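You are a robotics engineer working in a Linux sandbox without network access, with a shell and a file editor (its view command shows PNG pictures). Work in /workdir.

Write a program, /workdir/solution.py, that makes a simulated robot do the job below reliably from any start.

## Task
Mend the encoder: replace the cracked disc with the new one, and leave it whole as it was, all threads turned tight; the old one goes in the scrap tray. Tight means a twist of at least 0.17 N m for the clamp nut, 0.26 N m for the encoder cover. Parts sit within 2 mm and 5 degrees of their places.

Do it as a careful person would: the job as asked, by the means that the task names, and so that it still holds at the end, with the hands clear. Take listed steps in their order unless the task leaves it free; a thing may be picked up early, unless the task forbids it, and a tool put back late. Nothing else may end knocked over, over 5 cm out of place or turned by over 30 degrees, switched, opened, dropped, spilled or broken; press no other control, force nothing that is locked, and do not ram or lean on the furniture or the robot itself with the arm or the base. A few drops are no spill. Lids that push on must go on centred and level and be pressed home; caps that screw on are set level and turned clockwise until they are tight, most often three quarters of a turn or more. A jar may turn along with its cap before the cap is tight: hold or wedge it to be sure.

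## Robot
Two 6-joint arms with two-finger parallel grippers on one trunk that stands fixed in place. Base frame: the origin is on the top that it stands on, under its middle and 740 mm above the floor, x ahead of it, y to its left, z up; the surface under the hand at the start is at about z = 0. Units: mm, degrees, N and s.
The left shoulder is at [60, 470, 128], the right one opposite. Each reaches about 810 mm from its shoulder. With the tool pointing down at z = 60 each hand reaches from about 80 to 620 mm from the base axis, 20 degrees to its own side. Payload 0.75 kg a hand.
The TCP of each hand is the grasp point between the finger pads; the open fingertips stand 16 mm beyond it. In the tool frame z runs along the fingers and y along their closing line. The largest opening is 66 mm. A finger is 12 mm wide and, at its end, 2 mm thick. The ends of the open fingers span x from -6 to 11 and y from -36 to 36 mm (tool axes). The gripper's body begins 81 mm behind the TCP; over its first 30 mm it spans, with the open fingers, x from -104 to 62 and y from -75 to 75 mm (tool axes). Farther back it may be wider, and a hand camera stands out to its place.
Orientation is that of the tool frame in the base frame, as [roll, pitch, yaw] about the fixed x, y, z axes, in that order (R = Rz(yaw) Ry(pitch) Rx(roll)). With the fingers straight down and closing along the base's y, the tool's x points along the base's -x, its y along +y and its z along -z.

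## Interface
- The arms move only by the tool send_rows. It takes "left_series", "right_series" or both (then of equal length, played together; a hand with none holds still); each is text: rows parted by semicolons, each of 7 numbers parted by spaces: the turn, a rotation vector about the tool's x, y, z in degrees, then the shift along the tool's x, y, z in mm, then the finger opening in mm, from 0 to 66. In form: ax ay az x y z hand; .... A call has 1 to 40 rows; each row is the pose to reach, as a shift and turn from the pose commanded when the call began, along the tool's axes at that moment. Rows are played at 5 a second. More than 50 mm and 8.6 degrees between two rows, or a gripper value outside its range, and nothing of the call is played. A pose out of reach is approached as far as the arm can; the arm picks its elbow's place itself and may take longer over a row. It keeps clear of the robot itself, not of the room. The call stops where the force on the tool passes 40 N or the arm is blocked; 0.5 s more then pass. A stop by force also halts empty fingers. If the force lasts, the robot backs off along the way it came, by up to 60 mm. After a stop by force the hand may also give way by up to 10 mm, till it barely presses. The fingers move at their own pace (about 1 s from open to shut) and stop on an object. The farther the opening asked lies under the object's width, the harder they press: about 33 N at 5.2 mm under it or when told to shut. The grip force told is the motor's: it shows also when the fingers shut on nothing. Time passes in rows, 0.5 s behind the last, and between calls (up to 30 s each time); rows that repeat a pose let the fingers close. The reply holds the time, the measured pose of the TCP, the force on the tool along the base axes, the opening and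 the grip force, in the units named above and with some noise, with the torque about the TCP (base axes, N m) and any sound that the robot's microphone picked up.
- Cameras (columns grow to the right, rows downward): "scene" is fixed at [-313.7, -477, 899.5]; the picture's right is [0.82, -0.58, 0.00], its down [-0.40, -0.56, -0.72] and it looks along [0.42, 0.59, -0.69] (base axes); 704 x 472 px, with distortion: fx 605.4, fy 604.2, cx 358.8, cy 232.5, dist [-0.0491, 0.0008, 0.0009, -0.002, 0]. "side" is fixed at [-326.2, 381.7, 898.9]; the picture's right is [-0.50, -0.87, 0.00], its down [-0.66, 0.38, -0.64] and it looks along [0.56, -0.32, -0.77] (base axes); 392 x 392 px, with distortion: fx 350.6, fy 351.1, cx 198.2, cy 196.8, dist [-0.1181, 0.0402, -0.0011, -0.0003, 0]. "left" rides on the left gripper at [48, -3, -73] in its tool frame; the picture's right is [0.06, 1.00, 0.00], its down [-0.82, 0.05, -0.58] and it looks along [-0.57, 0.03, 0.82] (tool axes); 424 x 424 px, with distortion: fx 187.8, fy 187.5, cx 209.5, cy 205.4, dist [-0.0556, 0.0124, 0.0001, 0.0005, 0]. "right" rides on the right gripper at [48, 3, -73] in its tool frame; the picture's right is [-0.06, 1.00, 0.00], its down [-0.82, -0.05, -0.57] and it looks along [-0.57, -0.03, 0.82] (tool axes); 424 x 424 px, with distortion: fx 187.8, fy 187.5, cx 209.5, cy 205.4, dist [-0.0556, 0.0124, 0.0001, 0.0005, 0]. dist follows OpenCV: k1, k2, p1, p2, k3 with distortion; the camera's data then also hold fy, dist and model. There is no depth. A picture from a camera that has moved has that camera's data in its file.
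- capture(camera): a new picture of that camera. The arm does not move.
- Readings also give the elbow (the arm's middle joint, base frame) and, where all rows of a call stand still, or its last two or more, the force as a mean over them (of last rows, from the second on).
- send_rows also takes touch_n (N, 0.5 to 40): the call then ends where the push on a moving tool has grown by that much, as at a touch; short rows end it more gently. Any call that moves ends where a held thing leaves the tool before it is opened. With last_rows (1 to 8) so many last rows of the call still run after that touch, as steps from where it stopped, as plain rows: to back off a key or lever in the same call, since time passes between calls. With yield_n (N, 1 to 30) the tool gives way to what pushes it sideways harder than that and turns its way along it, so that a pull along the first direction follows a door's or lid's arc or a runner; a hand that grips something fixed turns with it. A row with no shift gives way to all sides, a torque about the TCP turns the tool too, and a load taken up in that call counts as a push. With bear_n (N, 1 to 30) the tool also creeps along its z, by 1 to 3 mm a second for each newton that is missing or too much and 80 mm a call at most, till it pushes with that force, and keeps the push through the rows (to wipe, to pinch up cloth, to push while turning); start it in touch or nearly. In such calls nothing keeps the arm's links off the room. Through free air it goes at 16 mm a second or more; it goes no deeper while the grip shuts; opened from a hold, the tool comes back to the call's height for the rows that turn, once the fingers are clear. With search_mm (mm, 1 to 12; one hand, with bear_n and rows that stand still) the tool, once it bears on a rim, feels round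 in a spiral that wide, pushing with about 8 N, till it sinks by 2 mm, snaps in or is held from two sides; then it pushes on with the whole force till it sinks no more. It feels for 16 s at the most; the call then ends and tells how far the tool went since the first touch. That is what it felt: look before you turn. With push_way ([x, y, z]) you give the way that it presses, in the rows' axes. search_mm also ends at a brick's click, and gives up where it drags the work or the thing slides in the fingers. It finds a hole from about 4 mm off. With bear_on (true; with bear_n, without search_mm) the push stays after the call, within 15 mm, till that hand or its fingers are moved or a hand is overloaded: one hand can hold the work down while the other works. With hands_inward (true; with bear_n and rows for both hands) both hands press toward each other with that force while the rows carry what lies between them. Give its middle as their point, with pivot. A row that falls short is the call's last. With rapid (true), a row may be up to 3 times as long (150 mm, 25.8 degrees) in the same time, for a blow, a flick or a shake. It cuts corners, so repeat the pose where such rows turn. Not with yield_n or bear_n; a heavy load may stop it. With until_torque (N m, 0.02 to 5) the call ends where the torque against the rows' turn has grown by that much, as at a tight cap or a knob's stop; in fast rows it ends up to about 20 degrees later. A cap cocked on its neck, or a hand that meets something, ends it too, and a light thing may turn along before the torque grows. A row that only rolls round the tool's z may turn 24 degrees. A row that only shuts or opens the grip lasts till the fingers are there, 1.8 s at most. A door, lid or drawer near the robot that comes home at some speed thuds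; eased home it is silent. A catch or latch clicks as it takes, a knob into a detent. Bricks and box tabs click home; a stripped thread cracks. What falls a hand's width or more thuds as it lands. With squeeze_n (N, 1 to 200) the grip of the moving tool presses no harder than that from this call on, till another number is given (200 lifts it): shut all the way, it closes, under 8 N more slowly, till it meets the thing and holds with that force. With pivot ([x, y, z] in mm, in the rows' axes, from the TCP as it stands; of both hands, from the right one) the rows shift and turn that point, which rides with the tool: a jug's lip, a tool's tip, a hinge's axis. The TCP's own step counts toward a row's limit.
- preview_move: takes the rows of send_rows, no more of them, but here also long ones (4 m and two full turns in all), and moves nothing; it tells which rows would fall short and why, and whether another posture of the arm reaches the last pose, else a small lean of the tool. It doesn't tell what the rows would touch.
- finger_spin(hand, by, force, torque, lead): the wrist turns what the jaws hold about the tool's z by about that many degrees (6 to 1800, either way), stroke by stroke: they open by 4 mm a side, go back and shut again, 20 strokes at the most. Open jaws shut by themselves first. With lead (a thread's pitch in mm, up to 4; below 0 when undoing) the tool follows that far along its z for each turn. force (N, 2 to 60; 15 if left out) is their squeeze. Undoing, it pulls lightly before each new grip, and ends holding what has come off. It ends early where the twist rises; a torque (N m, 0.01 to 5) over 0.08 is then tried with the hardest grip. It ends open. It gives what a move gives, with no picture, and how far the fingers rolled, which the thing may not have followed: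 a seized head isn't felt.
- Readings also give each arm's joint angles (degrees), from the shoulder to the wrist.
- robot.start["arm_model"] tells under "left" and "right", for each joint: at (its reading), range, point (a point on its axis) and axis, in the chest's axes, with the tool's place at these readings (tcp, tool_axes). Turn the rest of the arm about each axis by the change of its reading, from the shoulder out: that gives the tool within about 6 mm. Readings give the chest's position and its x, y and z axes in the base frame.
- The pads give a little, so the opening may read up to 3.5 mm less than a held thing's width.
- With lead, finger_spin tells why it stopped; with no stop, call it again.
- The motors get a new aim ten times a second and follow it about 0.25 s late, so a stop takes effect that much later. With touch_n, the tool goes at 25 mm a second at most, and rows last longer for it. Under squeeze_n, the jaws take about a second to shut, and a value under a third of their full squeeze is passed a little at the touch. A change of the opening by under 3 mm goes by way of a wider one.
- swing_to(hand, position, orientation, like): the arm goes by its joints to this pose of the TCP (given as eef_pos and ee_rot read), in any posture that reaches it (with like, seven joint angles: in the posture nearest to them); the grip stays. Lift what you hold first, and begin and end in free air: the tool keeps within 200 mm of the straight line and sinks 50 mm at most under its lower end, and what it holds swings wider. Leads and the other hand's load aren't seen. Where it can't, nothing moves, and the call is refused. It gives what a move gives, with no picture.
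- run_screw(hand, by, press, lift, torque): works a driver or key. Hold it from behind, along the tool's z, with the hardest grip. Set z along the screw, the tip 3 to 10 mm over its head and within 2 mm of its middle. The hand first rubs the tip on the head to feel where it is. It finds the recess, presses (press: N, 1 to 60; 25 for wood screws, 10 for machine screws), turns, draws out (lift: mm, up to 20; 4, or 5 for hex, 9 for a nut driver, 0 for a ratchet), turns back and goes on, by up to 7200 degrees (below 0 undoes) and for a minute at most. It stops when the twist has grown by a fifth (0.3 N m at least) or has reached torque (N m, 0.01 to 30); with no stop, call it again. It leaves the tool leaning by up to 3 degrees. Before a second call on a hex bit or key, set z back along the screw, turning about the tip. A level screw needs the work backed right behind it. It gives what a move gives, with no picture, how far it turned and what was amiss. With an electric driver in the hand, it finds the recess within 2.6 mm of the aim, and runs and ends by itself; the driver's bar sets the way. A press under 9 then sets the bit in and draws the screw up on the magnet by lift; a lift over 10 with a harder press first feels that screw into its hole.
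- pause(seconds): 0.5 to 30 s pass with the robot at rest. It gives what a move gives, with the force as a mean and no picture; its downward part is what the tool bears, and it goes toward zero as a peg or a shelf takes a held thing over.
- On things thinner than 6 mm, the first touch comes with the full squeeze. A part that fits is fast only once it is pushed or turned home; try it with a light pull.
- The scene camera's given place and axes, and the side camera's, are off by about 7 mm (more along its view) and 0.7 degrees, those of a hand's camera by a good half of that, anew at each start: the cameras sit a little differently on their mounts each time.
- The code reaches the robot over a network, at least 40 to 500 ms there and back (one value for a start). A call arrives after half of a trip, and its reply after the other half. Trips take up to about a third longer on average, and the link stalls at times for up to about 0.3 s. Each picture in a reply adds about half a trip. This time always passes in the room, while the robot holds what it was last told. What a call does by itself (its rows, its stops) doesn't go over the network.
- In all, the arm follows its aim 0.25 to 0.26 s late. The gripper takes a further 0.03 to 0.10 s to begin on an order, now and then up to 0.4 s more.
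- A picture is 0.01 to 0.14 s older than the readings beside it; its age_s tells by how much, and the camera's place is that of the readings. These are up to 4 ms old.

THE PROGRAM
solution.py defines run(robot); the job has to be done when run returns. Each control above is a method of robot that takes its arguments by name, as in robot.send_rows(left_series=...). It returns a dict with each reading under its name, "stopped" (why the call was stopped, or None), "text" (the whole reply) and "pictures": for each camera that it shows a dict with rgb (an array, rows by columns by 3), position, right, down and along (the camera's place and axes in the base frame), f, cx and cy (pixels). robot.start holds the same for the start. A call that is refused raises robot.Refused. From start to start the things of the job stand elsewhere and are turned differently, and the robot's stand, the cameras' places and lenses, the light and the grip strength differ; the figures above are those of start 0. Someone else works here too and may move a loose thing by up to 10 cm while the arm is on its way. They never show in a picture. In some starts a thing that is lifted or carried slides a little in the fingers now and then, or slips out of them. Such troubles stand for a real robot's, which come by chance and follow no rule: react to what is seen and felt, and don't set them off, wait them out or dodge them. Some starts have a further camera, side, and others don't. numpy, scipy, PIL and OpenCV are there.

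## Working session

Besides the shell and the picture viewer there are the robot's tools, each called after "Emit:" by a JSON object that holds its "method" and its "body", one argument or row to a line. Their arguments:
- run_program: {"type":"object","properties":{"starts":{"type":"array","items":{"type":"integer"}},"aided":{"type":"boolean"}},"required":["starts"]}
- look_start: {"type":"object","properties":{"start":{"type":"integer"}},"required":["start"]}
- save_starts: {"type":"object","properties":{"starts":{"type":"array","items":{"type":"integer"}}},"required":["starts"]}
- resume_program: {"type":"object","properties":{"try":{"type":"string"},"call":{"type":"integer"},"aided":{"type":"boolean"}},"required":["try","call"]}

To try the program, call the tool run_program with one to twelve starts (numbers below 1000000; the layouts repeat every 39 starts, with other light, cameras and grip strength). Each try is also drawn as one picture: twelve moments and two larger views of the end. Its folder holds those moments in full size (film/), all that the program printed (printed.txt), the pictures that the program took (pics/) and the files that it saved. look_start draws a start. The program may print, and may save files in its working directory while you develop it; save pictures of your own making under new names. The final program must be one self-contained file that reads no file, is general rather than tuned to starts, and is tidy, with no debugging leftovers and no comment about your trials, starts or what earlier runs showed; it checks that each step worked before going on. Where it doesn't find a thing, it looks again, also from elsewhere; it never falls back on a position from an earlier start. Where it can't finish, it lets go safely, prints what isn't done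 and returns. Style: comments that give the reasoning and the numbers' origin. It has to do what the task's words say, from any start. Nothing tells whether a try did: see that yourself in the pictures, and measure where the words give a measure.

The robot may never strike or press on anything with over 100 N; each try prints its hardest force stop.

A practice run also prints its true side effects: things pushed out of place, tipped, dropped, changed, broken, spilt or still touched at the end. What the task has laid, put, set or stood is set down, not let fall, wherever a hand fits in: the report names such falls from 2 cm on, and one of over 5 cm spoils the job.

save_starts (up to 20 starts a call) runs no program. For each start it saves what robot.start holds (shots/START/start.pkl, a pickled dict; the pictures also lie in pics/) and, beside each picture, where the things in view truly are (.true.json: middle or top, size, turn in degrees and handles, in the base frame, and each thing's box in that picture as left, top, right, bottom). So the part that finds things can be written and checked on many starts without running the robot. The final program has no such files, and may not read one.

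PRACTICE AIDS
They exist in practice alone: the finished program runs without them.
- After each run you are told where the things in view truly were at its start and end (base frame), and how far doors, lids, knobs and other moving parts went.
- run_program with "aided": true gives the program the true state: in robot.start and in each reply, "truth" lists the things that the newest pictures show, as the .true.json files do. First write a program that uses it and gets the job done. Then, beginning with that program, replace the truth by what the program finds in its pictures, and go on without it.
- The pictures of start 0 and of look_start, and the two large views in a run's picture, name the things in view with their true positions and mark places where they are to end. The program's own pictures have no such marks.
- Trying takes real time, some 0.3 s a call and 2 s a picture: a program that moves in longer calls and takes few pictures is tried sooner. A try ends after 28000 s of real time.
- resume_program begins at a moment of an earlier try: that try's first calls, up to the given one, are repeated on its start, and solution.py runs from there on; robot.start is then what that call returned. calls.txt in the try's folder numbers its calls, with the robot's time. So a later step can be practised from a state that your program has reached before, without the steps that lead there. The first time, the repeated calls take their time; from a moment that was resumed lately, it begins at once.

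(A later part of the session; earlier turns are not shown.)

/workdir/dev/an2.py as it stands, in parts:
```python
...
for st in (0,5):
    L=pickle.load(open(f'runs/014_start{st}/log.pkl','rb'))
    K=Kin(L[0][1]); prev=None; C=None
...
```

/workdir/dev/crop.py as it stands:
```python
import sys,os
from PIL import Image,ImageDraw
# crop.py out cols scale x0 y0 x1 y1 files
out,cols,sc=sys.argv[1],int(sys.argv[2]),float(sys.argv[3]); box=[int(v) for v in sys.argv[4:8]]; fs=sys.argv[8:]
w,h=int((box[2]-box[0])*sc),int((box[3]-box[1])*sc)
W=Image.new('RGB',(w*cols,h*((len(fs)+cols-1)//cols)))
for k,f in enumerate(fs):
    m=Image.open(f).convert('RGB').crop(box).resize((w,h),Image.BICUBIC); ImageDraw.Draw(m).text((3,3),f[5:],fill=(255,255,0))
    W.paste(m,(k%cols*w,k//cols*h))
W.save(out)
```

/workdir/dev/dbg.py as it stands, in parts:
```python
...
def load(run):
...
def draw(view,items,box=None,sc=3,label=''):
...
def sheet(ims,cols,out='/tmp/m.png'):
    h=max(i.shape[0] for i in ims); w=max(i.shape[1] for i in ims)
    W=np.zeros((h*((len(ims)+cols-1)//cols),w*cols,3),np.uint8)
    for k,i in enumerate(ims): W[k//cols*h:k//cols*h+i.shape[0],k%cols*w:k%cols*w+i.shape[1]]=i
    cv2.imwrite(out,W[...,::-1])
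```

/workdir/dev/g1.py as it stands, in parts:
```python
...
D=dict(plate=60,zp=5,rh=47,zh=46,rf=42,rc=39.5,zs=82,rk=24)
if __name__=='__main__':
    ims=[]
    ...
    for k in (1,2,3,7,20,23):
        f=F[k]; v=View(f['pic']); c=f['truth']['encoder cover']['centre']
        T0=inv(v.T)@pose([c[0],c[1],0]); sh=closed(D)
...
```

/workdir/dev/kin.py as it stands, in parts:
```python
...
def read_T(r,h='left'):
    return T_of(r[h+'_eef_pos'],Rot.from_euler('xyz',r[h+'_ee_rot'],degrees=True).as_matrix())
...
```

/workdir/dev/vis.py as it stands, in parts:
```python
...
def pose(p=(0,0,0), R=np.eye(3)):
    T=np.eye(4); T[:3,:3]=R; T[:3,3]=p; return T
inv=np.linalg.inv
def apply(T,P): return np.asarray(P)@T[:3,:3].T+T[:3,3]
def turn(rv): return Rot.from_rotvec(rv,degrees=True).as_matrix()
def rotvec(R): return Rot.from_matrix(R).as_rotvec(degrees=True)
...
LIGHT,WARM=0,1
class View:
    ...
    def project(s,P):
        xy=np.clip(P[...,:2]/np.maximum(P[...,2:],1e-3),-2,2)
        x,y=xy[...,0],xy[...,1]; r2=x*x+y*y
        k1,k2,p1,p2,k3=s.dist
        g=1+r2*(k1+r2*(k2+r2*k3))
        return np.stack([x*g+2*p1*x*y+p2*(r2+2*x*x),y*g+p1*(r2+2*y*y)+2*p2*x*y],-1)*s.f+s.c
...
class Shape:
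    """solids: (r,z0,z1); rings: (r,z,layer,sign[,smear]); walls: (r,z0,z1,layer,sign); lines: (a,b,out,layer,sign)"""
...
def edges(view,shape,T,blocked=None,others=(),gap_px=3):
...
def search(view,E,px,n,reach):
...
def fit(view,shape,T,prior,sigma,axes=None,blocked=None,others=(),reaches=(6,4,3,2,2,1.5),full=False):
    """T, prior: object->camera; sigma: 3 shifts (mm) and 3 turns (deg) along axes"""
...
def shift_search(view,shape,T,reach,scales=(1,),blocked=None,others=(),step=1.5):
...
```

View /tmp/m.png

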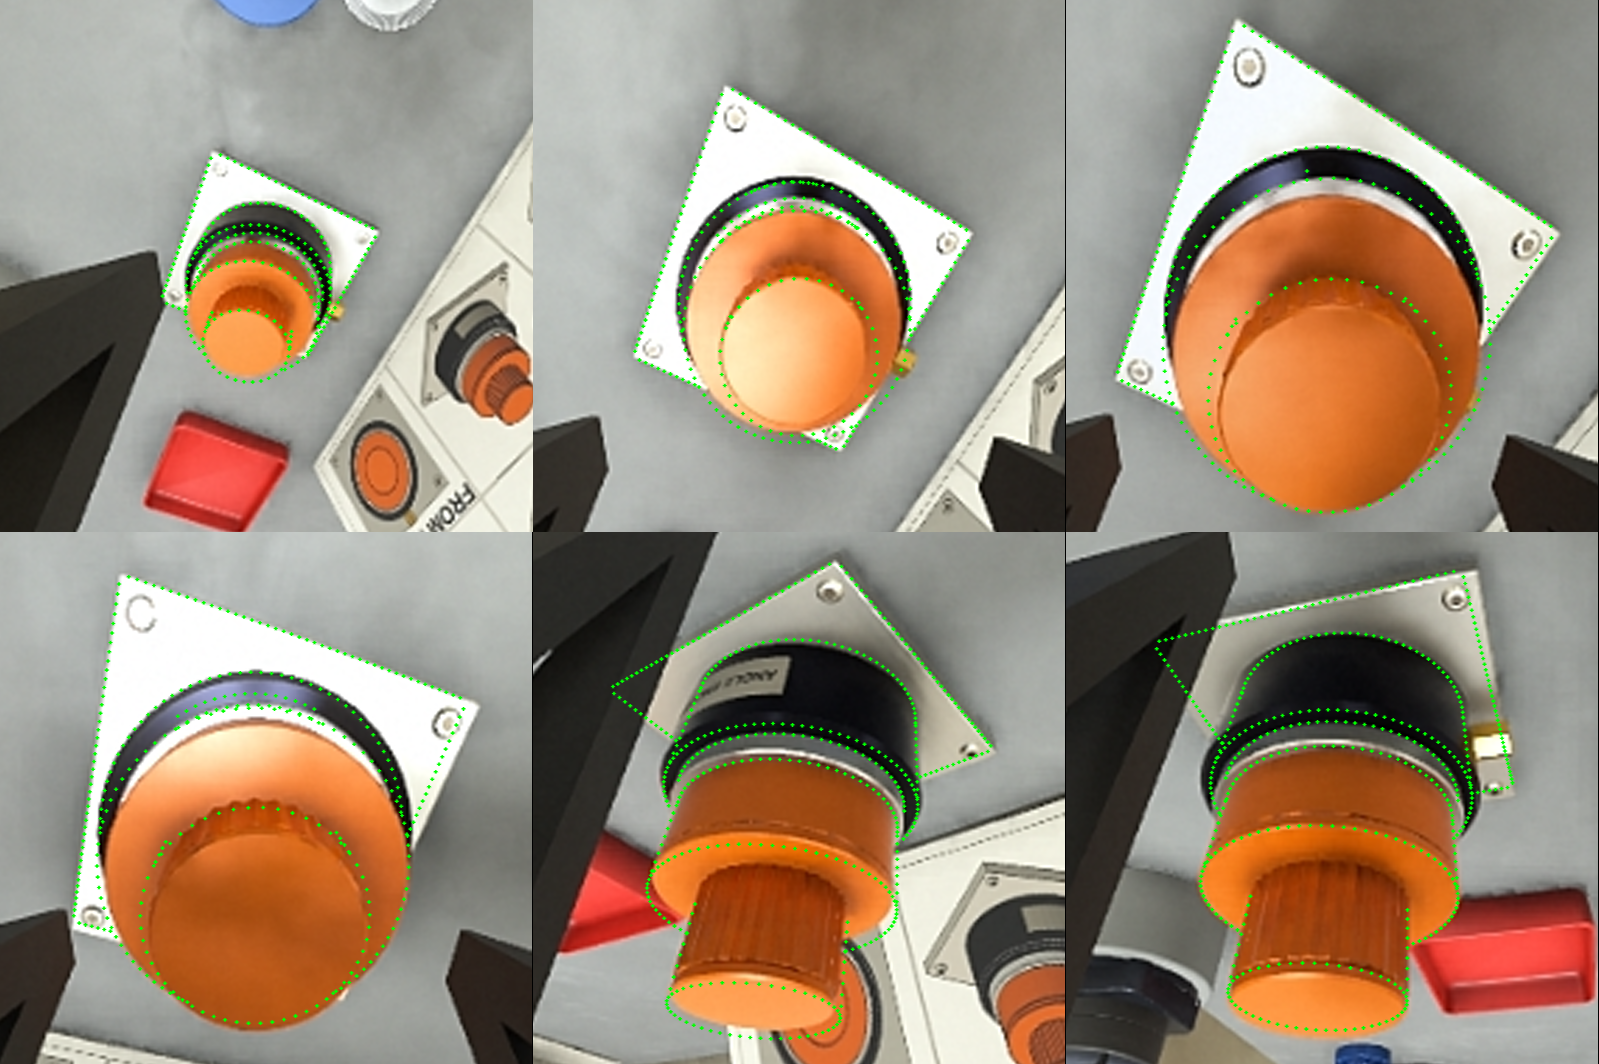

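```bash
cd /workdir/dev && cat > ba.py <<'EOF'
from dbg import *
def spec(sh):
    o=[(r[0],r[1]) for r in sh.rings]+[(w[0],0) for w in sh.walls]+[(np.dot(l[0],l[2]),l[0][2]) for l in sh.lines]
    return np.array(o,float)
def bundle(make,D,free,obs,iters=5,reaches=(3,2,1.5),dsig=3.0,verbose=True):
    """obs: dicts with view,T,prior,sigma,[blocked,others,axes,make]"""
    for it in range(iters):
        A=np.eye(len(free))/dsig**2; b=np.zeros(len(free)); qs=[]; allres={}
        for o in obs:
            mk=o.get('make',make)
            sh=mk(D); s0=spec(sh)
            dS=np.stack([spec(mk({**D,k:D[k]+1}))-s0 for k in free],-1)
            v=o['view']
            r=fit(v,sh,o['T'],o['prior'],o['sigma'],o.get('axes'),o.get('blocked'),o.get('others',()),reaches,full=True)
            if len(r)<3: continue
            T,q,I=r; o['T']=T; o['q']=q; qs.append(q)
            E=I['E']; n=I['n']; P=apply(T,E[:,:3]); now=v.project(P); res=((I['goal']-now)*n).sum(1)
            g=lambda d:((v.project(P+0.1*d)-now)*n).sum(1)/0.1
            axes=o.get('axes'); axes=o['prior'][:3,:3] if axes is None else axes
            G=np.stack([g(a) for a in axes.T],1); J=np.c_[G,np.cross((P-T[:3,3])@axes,G)*np.pi/180]
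            k=E[:,11].astype(int)
            K=g(E[:,6:9]@T[:3,:3].T)[:,None]*dS[k,0]+g(T[:3,2])[:,None]*dS[k,1]
            w=I['trust']/(1+(res/(0.4*reaches[-1]))**2)**2/0.7**2
            H=J.T@(J*w[:,None])+np.diag(np.array(o['sigma'],float)**-2); B=J.T@(K*w[:,None])
            dev=np.r_[(o['prior'][:3,3]-T[:3,3])@axes,rotvec(o['prior'][:3,:3]@T[:3,:3].T)@axes]
            gp=J.T@(w*res)+dev/np.array(o['sigma'],float)**2
            A+=K.T@(K*w[:,None])-B.T@np.linalg.solve(H,B); b+=K.T@(w*res)-B.T@np.linalg.solve(H,gp)
            for kk in set(k): allres.setdefault((getattr(mk,'__name__',''),kk),[]).append(np.c_[res,I['strength']][k==kk])
        d=np.linalg.solve(A,b)
        for k,x in zip(free,d): D[k]=round(float(D[k]+np.clip(x,-2,2)),2)
        if verbose: print(it,'q',np.round(np.mean(qs),3),{k:D[k] for k in free})
    if verbose:
        print('sd',dict(zip(free,np.sqrt(np.diag(np.linalg.inv(A))).round(2).tolist())))
        for k in sorted(allres):
            a=np.vstack(allres[k]); m=a[:,1]>8
            print('  edge',k,'n',len(a),'strong',m.mean().round(2),'med',np.median(a[m,0]).round(2) if m.any() else None,'mad',np.median(abs(a[m,0])).round(2) if m.any() else None,'str',np.median(a[:,1]).round(0))
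    return D
def darkmask(v):
    m=(cv2.GaussianBlur(v.rgb.max(2),(0,0),1)<85).astype(np.uint8)
    m=cv2.morphologyEx(m,cv2.MORPH_OPEN,np.ones((13,13)))
    n,l=cv2.connectedComponents(m); keep=set(l[300:,0])|set(l[300:,-1])|set(l[-1,:60])|set(l[-1,-60:]); keep.discard(0)
    return cv2.dilate(np.isin(l,list(keep)).astype(np.uint8),np.ones((13,13)))>0
EOF
cat > g2.py <<'EOF'
from ba import *
def closed(D):
    h=D['plate']; zp=D['zp']
    lines=[]
    for a in range(4):
        R=turn([0,0,90*a]); lines.append((R@[h,-h,zp],R@[h,h,zp],R@[1,0,0],LIGHT,1))
    return Shape(solids=[(D['rb'],zp,D['zh']),(D['rh'],D['zl'],D['zh']),(D['rf'],D['zh'],54),(D['rc'],D['zc'],D['zs']),(D['rk'],D['zs'],D['zt'])],
      rings=[(D['rb'],zp,LIGHT,-1),(D['rf'],D['zh'],LIGHT,1),(D['rc'],D['zc'],WARM,1),(D['rc'],D['zs'],WARM,1),(D['rk'],D['zt'],WARM,1),(D['rh'],D['zh'],LIGHT,-1)],
      walls=[(D['rb'],zp,D['zl'],LIGHT,-1),(D['rc'],54,D['zs'],WARM,1),(D['rk'],D['zs'],110,WARM,1)],lines=lines)
D=dict(plate=64,zp=5,rb=48,rh=49,zl=40,zh=46,rf=43,rc=39.5,zc=54,zs=80,rk=24,zt=110)
if __name__=='__main__':
    obs=[]
    for st in (0,1,2,5):
        F=load(f'014_start{st}')
        for k in (1,2,3,7,8,11,12,15,20,23):
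            f=F[k]; v=View(f['pic']); c=f['truth']['encoder cover']['centre']
            T0=inv(v.T)@pose([c[0],c[1],0]); sh=closed(D); bl=darkmask(v)
            T,sc=shift_search(v,sh,T0,24,(.94,.97,1,1.03,1.06),bl)
            T,q=fit(v,sh,T,T0,[20,20,20,5,5,5],blocked=bl)
            obs.append(dict(view=v,T=T,prior=T0,sigma=[20,20,20,5,5,5],blocked=bl))
    free=['plate','zp','rb','rh','zh','rf','zc','zs','rk']
    bundle(closed,D,free,obs,6,(6,4,3))
    bundle(closed,D,free,obs,5)
    for o in obs: W=o['view'].T@o['T']; print(round(o['q'],2),W[:3,3],rotvec(W[:3,:3]))
    sheet([draw(o['view'],[(edges(o['view'],closed(D),o['T'],o['blocked'])[1],(0,255,0))],190,2.8) for o in [obs[k] for k in (0,2,8,9,13,28)]],3)
EOF
python g2.py
```

```text
0 q 0.605 {'plate': 62.86, 'zp': 5.91, 'rb': 48.65, 'rh': 49.52, 'zh': 45.61, 'rf': 42.86, 'zc': 54.05, 'zs': 79.85, 'rk': 23.91}
1 q 0.749 {'plate': 62.36, 'zp': 5.84, 'rb': 48.69, 'rh': 49.79, 'zh': 45.4, 'rf': 42.69, 'zc': 54.21, 'zs': 79.89, 'rk': 23.82}
2 q 0.832 {'plate': 62.21, 'zp': 5.88, 'rb': 48.74, 'rh': 49.84, 'zh': 45.27, 'rf': 42.64, 'zc': 54.29, 'zs': 79.88, 'rk': 23.75}
3 q 0.835 {'plate': 62.18, 'zp': 5.91, 'rb': 48.78, 'rh': 49.85, 'zh': 45.19, 'rf': 42.62, 'zc': 54.32, 'zs': 79.87, 'rk': 23.7}
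4 q 0.835 {'plate': 62.17, 'zp': 5.91, 'rb': 48.8, 'rh': 49.86, 'zh': 45.14, 'rf': 42.61, 'zc': 54.33, 'zs': 79.86, 'rk': 23.68}
5 q 0.835 {'plate': 62.17, 'zp': 5.9, 'rb': 48.81, 'rh': 49.86, 'zh': 45.11, 'rf': 42.61, 'zc': 54.33, 'zs': 79.86, 'rk': 23.67}
sd {'plate': 0.04, 'zp': 0.13, 'rb': 0.06, 'rh': 0.02, 'zh': 0.09, 'rf': 0.03, 'zc': 0.09, 'zs': 0.05, 'rk': 0.02}
  edge ('closed', np.int64(0)) n 453 strong 1.0 med -0.03 mad 0.41 str 58.0
  edge ('closed', np.int64(1)) n 827 strong 1.0 med -0.07 mad 0.38 str 80.0
  edge ('closed', np.int64(2)) n 803 strong 1.0 med -0.26 mad 0.33 str 55.0
  edge ('closed', np.int64(3)) n 2574 strong 0.99 med 0.08 mad 0.17 str 76.0
  edge ('closed', np.int64(4)) n 1861 strong 0.77 med 0.01 mad 0.37 str 22.0
  edge ('closed', np.int64(5)) n 2343 strong 0.94 med -0.01 mad 0.17 str 124.0
  edge ('closed', np.int64(6)) n 126 strong 1.0 med 0.11 mad 0.25 str 49.0
  edge ('closed', np.int64(7)) n 222 strong 1.0 med -0.2 mad 0.2 str 71.0
  edge ('closed', np.int64(8)) n 386 strong 0.68 med -0.05 mad 0.45 str 14.0
  edge ('closed', np.int64(9)) n 1223 strong 0.92 med -0.03 mad 0.1 str 68.0
  edge ('closed', np.int64(10)) n 1241 strong 0.99 med 0.01 mad 0.07 str 90.0
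  edge ('closed', np.int64(11)) n 1078 strong 0.98 med -0.02 mad 0.06 str 73.0
  edge ('closed', np.int64(12)) n 813 strong 0.95 med -0.01 mad 0.09 str 75.0
0 q 0.833 {'plate': 62.2, 'zp': 5.72, 'rb': 48.86, 'rh': 49.87, 'zh': 45.02, 'rf': 42.6, 'zc': 54.3, 'zs': 79.85, 'rk': 23.66}
1 q 0.832 {'plate': 62.22, 'zp': 5.63, 'rb': 48.9, 'rh': 49.88, 'zh': 44.95, 'rf': 42.59, 'zc': 54.28, 'zs': 79.84, 'rk': 23.65}
2 q 0.832 {'plate': 62.23, 'zp': 5.58, 'rb': 48.93, 'rh': 49.89, 'zh': 44.9, 'rf': 42.59, 'zc': 54.27, 'zs': 79.84, 'rk': 23.64}
3 q 0.832 {'plate': 62.24, 'zp': 5.55, 'rb': 48.95, 'rh': 49.89, 'zh': 44.85, 'rf': 42.58, 'zc': 54.27, 'zs': 79.83, 'rk': 23.64}
4 q 0.831 {'plate': 62.24, 'zp': 5.53, 'rb': 48.97, 'rh': 49.9, 'zh': 44.82, 'rf': 42.58, 'zc': 54.27, 'zs': 79.83, 'rk': 23.64}
sd {'plate': 0.04, 'zp': 0.15, 'rb': 0.07, 'rh': 0.03, 'zh': 0.12, 'rf': 0.04, 'zc': 0.11, 'zs': 0.05, 'rk': 0.03}
  edge ('closed', np.int64(0)) n 453 strong 1.0 med -0.1 mad 0.4 str 58.0
  edge ('closed', np.int64(1)) n 821 strong 0.99 med -0.06 mad 0.43 str 80.0
  edge ('closed', np.int64(2)) n 801 strong 1.0 med -0.24 mad 0.33 str 54.0
  edge ('closed', np.int64(3)) n 2581 strong 0.99 med 0.06 mad 0.16 str 75.0
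  edge ('closed', np.int64(4)) n 1856 strong 0.64 med -0.01 mad 0.23 str 16.0
  edge ('closed', np.int64(5)) n 2338 strong 0.91 med 0.01 mad 0.15 str 124.0
  edge ('closed', np.int64(6)) n 132 strong 0.95 med 0.03 mad 0.22 str 48.0
  edge ('closed', np.int64(7)) n 222 strong 1.0 med -0.16 mad 0.16 str 71.0
  edge ('closed', np.int64(8)) n 386 strong 0.58 med 0.11 mad 0.4 str 12.0
  edge ('closed', np.int64(9)) n 1226 strong 0.89 med -0.02 mad 0.1 str 68.0
  edge ('closed', np.int64(10)) n 1242 strong 0.97 med 0.01 mad 0.06 str 90.0
  edge ('closed', np.int64(11)) n 1078 strong 0.98 med -0.02 mad 0.06 str 73.0
  edge ('closed', np.int64(12)) n 813 strong 0.92 med -0.01 mad 0.08 str 75.0
0.82 [177.16 149.49   1.52] [ 0.53 -1.1  -2.57]
0.88 [182.07 147.17   5.48] [ 0.74 -1.3  -3.02]
0.92 [181.12 145.56   6.17] [ 0.64 -1.36 -3.34]
0.85 [175.31 142.09   6.19] [ 0.7  -1.41 -3.29]
0.87 [177.13 136.35   6.27] [ 0.83 -1.37 -3.41]
0.87 [185.34 140.47   6.17] [ 0.76 -1.15 -3.5 ]
0.9 [182.05 135.28   6.1 ] [ 0.79 -1.24 -3.45]
0.92 [181.99 146.47   5.94] [ 0.85 -1.17 -3.24]
0.69 [172.52 136.67   6.34] [ 0.31 -1.66 -3.47]
0.77 [174.41 146.75   2.68] [ 0.93 -0.72 -3.78]
0.87 [182.7  129.57  -3.56] [-1.53 -0.19  2.86]
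0.84 [175.68 133.58  -4.75] [-0.89 -0.35  3.06]
0.87 [176.12 135.28  -4.26] [-0.92 -0.25  3.19]
0.81 [176.73 138.76  -4.08] [-0.53 -0.7   3.22]
0.8 [173.59 140.65  -4.04] [ 0.03 -0.35  3.09]
0.8 [172.25 135.25  -4.  ] [-0.54  0.41  3.14]
0.8 [171.38 138.52  -4.29] [0.   0.22 3.09]
0.85 [175.73 134.69  -4.81] [-0.68 -0.25  3.12]
0.77 [184.01 142.13  -2.96] [-0.68 -0.52  3.39]
0.8 [180.61 131.06  -1.79] [-1.11  0.23  3.19]
0.87 [174.13 134.57  -2.89] [-1.27 -0.12  0.53]
0.85 [172.77 136.26  -3.19] [-0.51 -0.41  0.64]
0.83 [173.06 136.38  -2.73] [-0.57 -0.25  0.75]
0.86 [173.95 138.55  -2.36] [ 0.17 -0.35  0.72]
0.86 [172.38 139.97  -2.41] [0.42 0.33 0.61]
0.86 [170.45 137.32  -2.28] [-0.53  0.65  0.52]
0.89 [170.79 139.09  -2.37] [0.   0.79 0.62]
0.85 [172.73 136.72  -2.9 ] [-0.4  -0.21  0.66]
0.77 [175.81 136.27  -2.69] [-0.53 -0.49  0.68]
0.81 [172.81 134.97  -1.86] [-0.88  0.36  0.55]
0.8 [173.97 121.92   6.48] [-2.35 -1.01 -1.25]
0.85 [172.84 123.62   4.33] [-2.4  -0.76 -1.26]
0.83 [171.93 126.17   4.84] [-2.42 -0.67 -1.32]
0.84 [172.37 125.13   5.21] [-2.55 -1.32 -1.21]
0.84 [173.35 125.3    5.19] [-2.08 -1.3  -1.35]
0.77 [172.71 126.97   4.89] [-2.09 -0.42 -1.56]
0.84 [173.73 126.15   4.98] [-1.9  -0.75 -1.44]
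0.82 [172.53 125.43   4.12] [-2.19 -0.61 -1.35]
0.74 [167.77 123.61   9.69] [-2.7  -0.63 -1.11]
0.77 [170.75 130.75   5.66] [-1.83 -0.89 -1.67]
```

View /tmp/m.png

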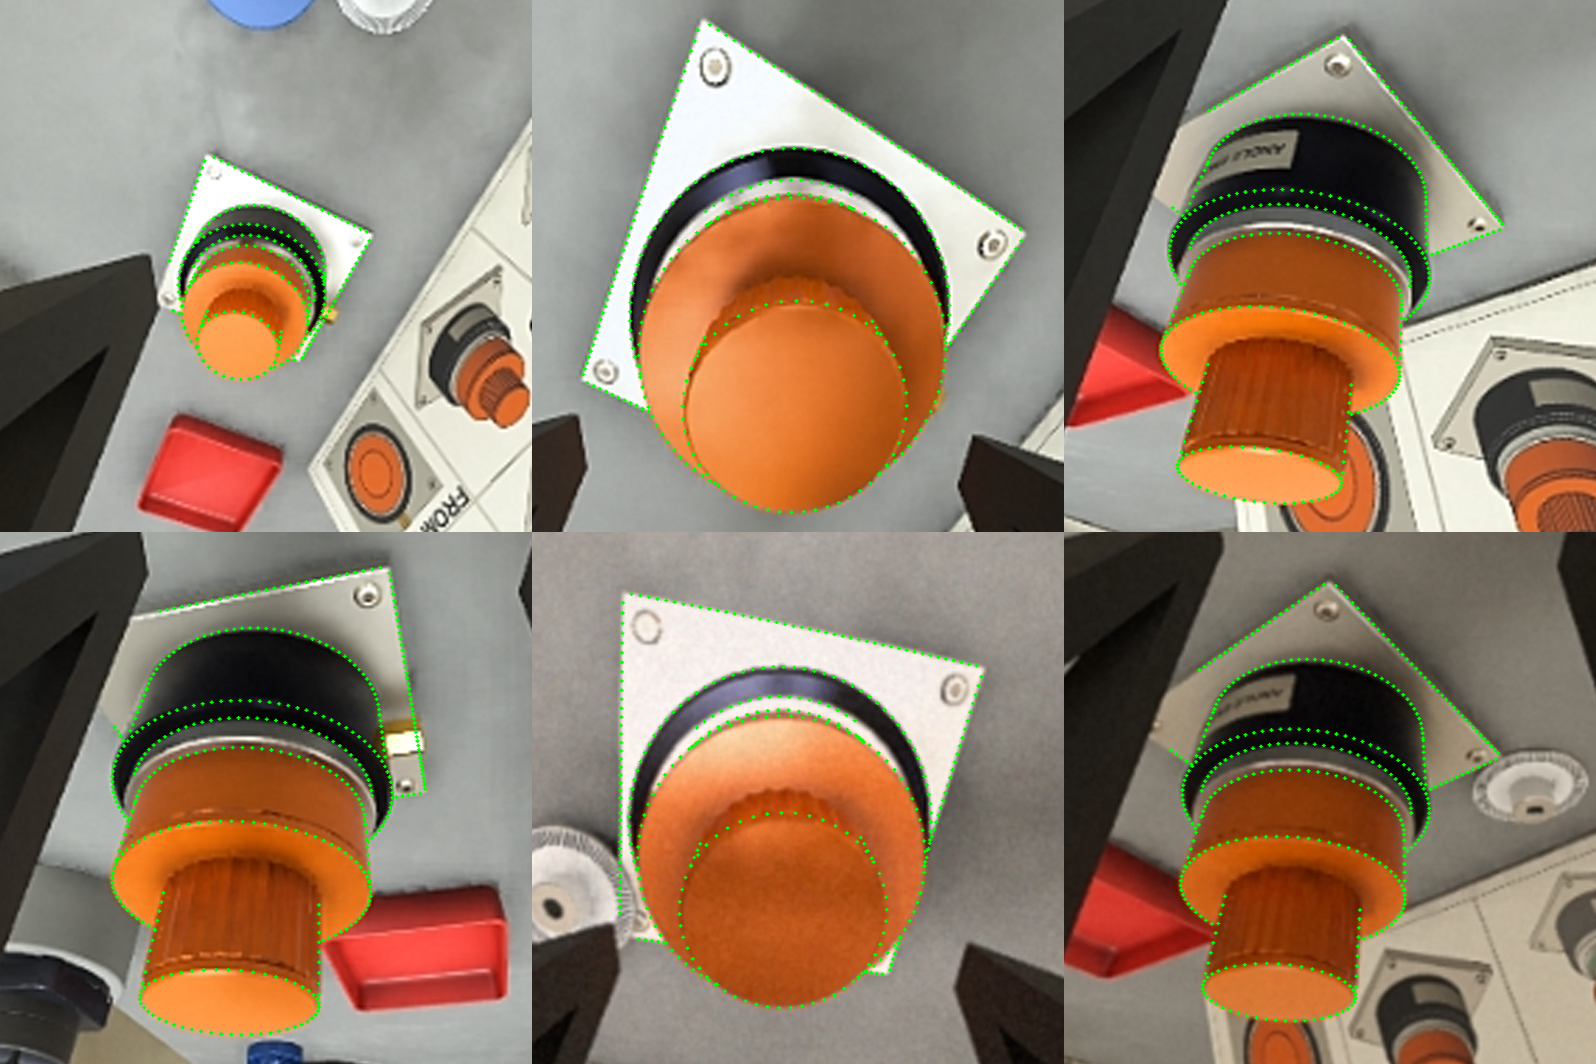

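```bash
cd /workdir && python dev/crop.py /tmp/m.png 2 3.6 100 130 320 260 runs/014_start0/pics/098_left.png runs/014_start1/pics/003_left.png runs/009_start0/pics/227_left.png runs/014_start0/pics/014_left.png; python - <<'EOF'
import sys; sys.path.insert(0,'/workdir/dev')
from dbg import *
from kin import read_T
for st in (0,1,2,5):
    s=pickle.load(open(f'/workdir/shots/{st}/start.pkl','rb')); v=View(s['pictures']['left'])
    X=inv(read_T(s))@v.T; print(X[:3,3],X[:3,:3].T.round(4).tolist(),v.f,v.c,v.dist)
    print(v.project(apply(inv(X),[[6,33,16],[-6,33,16],[6,-33,16],[-6,-33,16],[0,0,0]])).round(1).tolist())
EOF
```

```text
[ 48.15  -3.42 -72.57] [[0.0613, 0.9981, -0.0001], [-0.8172, 0.0502, -0.5742], [-0.5731, 0.0353, 0.8187]] [187.8 187.5] [209.5 205.4] [-0.06  0.01  0.    0.    0.  ]
[[273.8, 177.7], [268.4, 196.9], [147.0, 170.6], [149.7, 190.7], [210.5, 200.8]]
[ 47.04  -2.6  -72.41] [[0.059, 0.9983, 0.0002], [-0.8162, 0.0483, -0.5757], [-0.5747, 0.0338, 0.8177]] [187.8 187.5] [209.5 205.4] [-0.06  0.01  0.    0.    0.  ]
[[273.1, 175.3], [267.8, 194.8], [145.2, 168.4], [148.2, 188.8], [209.1, 198.5]]
[ 48.62  -2.97 -72.76] [[0.0594, 0.9982, -0.0014], [-0.8175, 0.0478, -0.5739], [-0.5728, 0.0353, 0.8189]] [187.8 187.5] [209.5 205.4] [-0.06  0.01  0.    0.    0.  ]
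[[272.5, 178.2], [267.3, 197.3], [146.2, 171.5], [149.0, 191.4], [209.4, 201.4]]
[ 48.38  -3.85 -72.55] [[0.0595, 0.9982, -0.0001], [-0.817, 0.0487, -0.5745], [-0.5735, 0.0343, 0.8185]] [187.8 187.5] [209.5 205.4] [-0.06  0.01  0.    0.    0.  ]
[[274.6, 178.0], [269.2, 197.1], [148.0, 171.1], [150.7, 191.1], [211.6, 201.2]]
```

View /tmp/m.png

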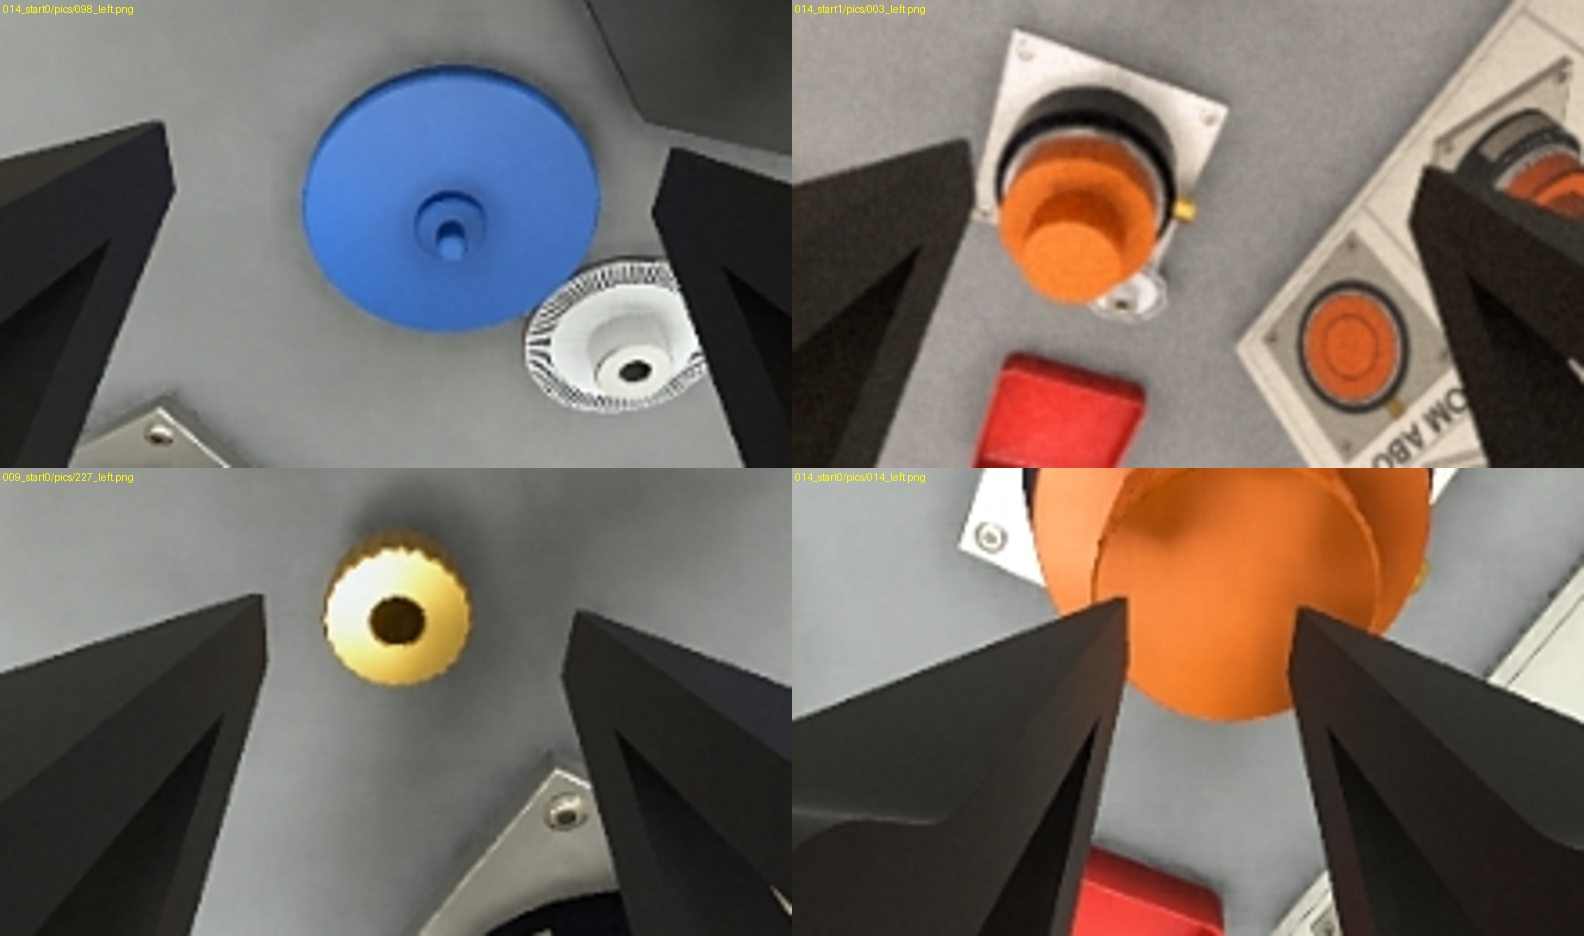

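```bash
cd /workdir/dev && cat > g3.py <<'EOF'
from ba import *
from kin import read_T
from scipy.optimize import least_squares
# finger lines: each by two points (x, y offset, z)
G0=np.array([11,0.3,10, -1,0.5,10,   11,2,10, 14,12,-10,   -1,0.5,10, -12,0.5,-50.])
def fingers(G,w):
    L=[]
    for s in (1,-1):
        for k,out in enumerate(([0,-s,0],[1,0,0],[0,-s,0])):
            a,b=G[6*k:6*k+3].copy(),G[6*k+3:6*k+6].copy()
            a[1]=s*(a[1]+w/2); b[1]=s*(b[1]+w/2)
            L.append((a,b,out,LIGHT,-1))
    return Shape(lines=L)
def backproj(v,X,px,y):
    d=X[:3,:3]@v.ray([px])[0]; return X[:3,3]+d*(y-X[1,3])/d[1]
if __name__=='__main__':
    F=load('014_start0'); f=F[3]; v=View(f['pic']); X=inv(read_T(f['r']))@v.T
    print(X[:3,3])
    for a,b in (((145,164),(286,171)),((148.5,182.5),(281,189.5)),((118.5,260),(307,260))):
        da,db=v.ray([a,b])@X[:3,:3].T
        # equal tool z, 67 apart in y
        t=np.linalg.lstsq(np.array([[-da[1],db[1]],[-da[2],db[2]]]),[66.8,0],rcond=None)[0]
        print(X[:3,3]+da*t[0],X[:3,3]+db*t[1])
    for k in (3,4,5): print(F[k]['r']['left_gripper_width'])
EOF
python g3.py
```

```text
[ 47.55  -3.7  -71.62]
[ 11.73 -31.85  10.64] [12.35 34.95 10.64]
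[  1.92 -31.41  10.73] [ 2.08 35.39 10.73]
[ -7.89 -32.79 -29.13] [ -3.67  34.01 -29.13]
66.0
39.9
21.9
```

```bash
cd /workdir/dev && cat > g4.py <<'EOF'
from ba import *
from kin import read_T
from g3 import fingers
from scipy.optimize import least_squares
G=np.array([11.5,0.4,10.6, 2,0.4,10.7,   11.5,1.2,10.6, 14,20,-8,   2,0.4,10.7, -6,0.4,-29.])
groups=[]
for st in range(39):
    s=pickle.load(open(f'/workdir/shots/{st}/start.pkl','rb')); v=View(s['pictures']['left'])
    X=inv(read_T(s))@v.T; g=dict(st=st,prior=inv(X),views=[(v,s['left_gripper_width'])])
    if st in (0,1,2,5,8,10,17,19):
        F=load(f'014_start{st}')
        for k in (3,4,5,20,21): g['views'].append((View(F[k]['pic']),F[k]['r']['left_gripper_width']))
    groups.append(g)
# ridge direction from start 0
v,w=groups[0]['views'][5]; X=inv(groups[0]['prior'])
sig=[4,4,4,.4,.4,.4]
for g in groups:
    v,w=g['views'][0]; sh=fingers(G,w)
    T,sc=shift_search(v,sh,g['prior'],16,(.88,.92,.96,1,1.04,1.08,1.12,1.16),step=1); g['T']=T
for it,reach in enumerate((8,6,4,3,2,2,1.5,1.5)):
    C=[]
    for gi,g in enumerate(groups):
        for v,w in g['views']:
            sh=fingers(G,w); E,px,n=edges(v,sh,g['T'],gap_px=2.5); off,st=search(v,E,px,n,reach)
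            k=E[:,11].astype(int); a=np.array([sh.lines[i][0] for i in k]); b=np.array([sh.lines[i][1] for i in k])
            t=((E[:,:3]-a)*(b-a)).sum(1)/((b-a)**2).sum(1)
            m=st>15
            C.append((gi,v,w,k[m],t[m],(px+off[:,None]*n)[m],n[m]))
    def resid(G,Ts):
        out=[]
        for gi,v,w,k,t,goal,n in C:
            L=fingers(G,w).lines; a=np.array([l[0] for l in L])[k]; b=np.array([l[1] for l in L])[k]
            out.append(((v.project(apply(Ts[gi],a+(b-a)*t[:,None]))-goal)*n).sum(1))
        return np.concatenate(out)
    gidx=np.concatenate([np.full(len(c[3]),c[0]) for c in C])
    free=[1,2,5,4,6,7,9,10,12,13,15,16]   # the other coordinates only slide along the lines
    for inner in range(3):
        Ts=[g['T'] for g in groups]; r0=resid(G,Ts); N=len(groups)
        J=np.zeros((len(r0),len(free)+6*N))
        for i,k in enumerate(free):
            G2=G.copy(); G2[k]+=0.05; J[:,i]=(resid(G2,Ts)-r0)/0.05
        def step(T,d): return pose(T[:3,3]+d[:3],turn(d[3:])@T[:3,:3])
        for i in range(6):
            d=np.zeros(6); d[i]=0.02; J[np.arange(len(r0)),len(free)+6*gidx+i]=(resid(G,[step(T,d) for T in Ts])-r0)/0.02
        w=1/(1+(r0/max(.3,reach*.25))**2)**2/0.5**2
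        dev=np.concatenate([np.zeros(len(free))]+[np.r_[g['prior'][:3,3]-g['T'][:3,3],rotvec(g['prior'][:3,:3]@g['T'][:3,:3].T)] for g in groups])
        P=np.r_[np.full(len(free),1/3.**2),np.tile(np.array(sig,float)**-2,N)]
        d=np.linalg.solve(J.T@(J*w[:,None])+np.diag(P),-J.T@(w*r0)+P*dev)
        G[free]+=d[:len(free)]
        for i,g in enumerate(groups): g['T']=step(g['T'],d[len(free)+6*i:][:6])
    # keep the ends of the lines at the corners
    G[0]=G[6]; G[3]=G[12]; 
    def slide(i,z): a,b=G[i:i+3].copy(),G[i+3:i+6].copy(); G[i:i+3]=a+(b-a)*(z-a[2])/(b[2]-a[2])
    slide(6,G[2]); slide(12,G[5])
    print(reach,np.median(abs(r0)).round(3),G)
dev=np.array([np.r_[inv(g['T'])[:3,3]-inv(g['prior'])[:3,3],rotvec(g['T'][:3,:3]@g['prior'][:3,:3].T)] for g in groups])
print(dev.mean(0),dev.std(0)); print(dev[[0,1,2,5,8,10,17,19]])
print('given',np.mean([inv(g['prior'])[:3,3] for g in groups],0),np.std([inv(g['prior'])[:3,3] for g in groups],0))
print('fit',np.mean([inv(g['T'])[:3,3] for g in groups],0),np.std([inv(g['T'])[:3,3] for g in groups],0))
pickle.dump((G,{g['st']:g['T'] for g in groups}),open('/tmp/fing.pkl','wb'))
sheet([draw(v,[(edges(v,fingers(G,w),groups[i]['T'])[1],(0,255,0))],(90,130,330,280),3.2) for i,j in ((0,5),(0,3),(1,2),(7,0)) for v,w in [groups[i]['views'][j]]],2)
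EOF
time python g4.py
```

```text
8 0.076 [ 10.49   0.09  17.13  -1.81  -0.06  16.72   8.74   6.58  17.13  15.47   6.54  -8.     0.18  -0.48  16.72 -14.95   3.24 -29.  ]
6 0.07 [  8.4    0.09  15.71   0.06  -0.05  15.1    8.76   4.6   15.71  14.67   9.16  -8.    -0.53   0.    15.1  -16.71   4.5  -29.  ]
4 0.06 [  8.97   0.09  15.55  -0.54  -0.09  15.17   9.01   2.89  15.55  14.19  11.07  -8.    -0.52  -0.02  15.17 -16.73   4.5  -29.  ]
3 0.059 [  9.13   0.1   15.59  -0.57  -0.07  15.18   9.12   2.09  15.59  13.94  11.92  -8.    -0.57  -0.02  15.18 -16.8    4.5  -29.  ]
2 0.059 [  9.11   0.11  15.6   -0.58  -0.08  15.14   9.11   2.    15.6   13.9   12.01  -8.    -0.59  -0.02  15.14 -16.8    4.5  -29.  ]
2 0.059 [  9.1    0.11  15.6   -0.6   -0.08  15.15   9.1    2.    15.6   13.89  12.02  -8.    -0.6   -0.02  15.15 -16.81   4.5  -29.  ]
1.5 0.058 [  9.1    0.12  15.61  -0.6   -0.09  15.12   9.1    2.    15.61  13.9   12.02  -8.    -0.61  -0.01  15.12 -16.8    4.49 -29.  ]
1.5 0.058 [  9.09   0.12  15.62  -0.62  -0.09  15.12   9.09   2.    15.62  13.89  12.03  -8.    -0.62  -0.01  15.12 -16.8    4.49 -29.  ]
[-0.01 -0.35  0.02  0.02 -0.3  -0.08] [3.19 2.55 3.71 0.21 0.3  0.38]
[[-3.2  -2.21  6.54  0.44  0.   -0.37]
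 [ 3.52 -2.23 -1.86 -0.12 -0.43  0.02]
 [ 0.85  0.62 -2.89 -0.08  0.07  0.11]
 [-0.29  0.19  4.4   0.19 -0.42 -0.31]
 [ 3.29  0.4  -2.98 -0.35 -0.2   0.23]
 [ 2.78 -4.75 -4.66 -0.11 -0.41 -0.15]
 [-2.13  1.27  2.18  0.3   0.1  -0.25]
 [ 2.75 -2.23 -1.25 -0.05 -0.2   0.24]]
given [ 47.67  -2.84 -72.35] [0.97 0.55 0.93]
fit [ 47.66  -3.2  -72.33] [2.93 2.66 3.75]
real	0m6.597s
user	0m8.941s
sys	0m0.659s
```

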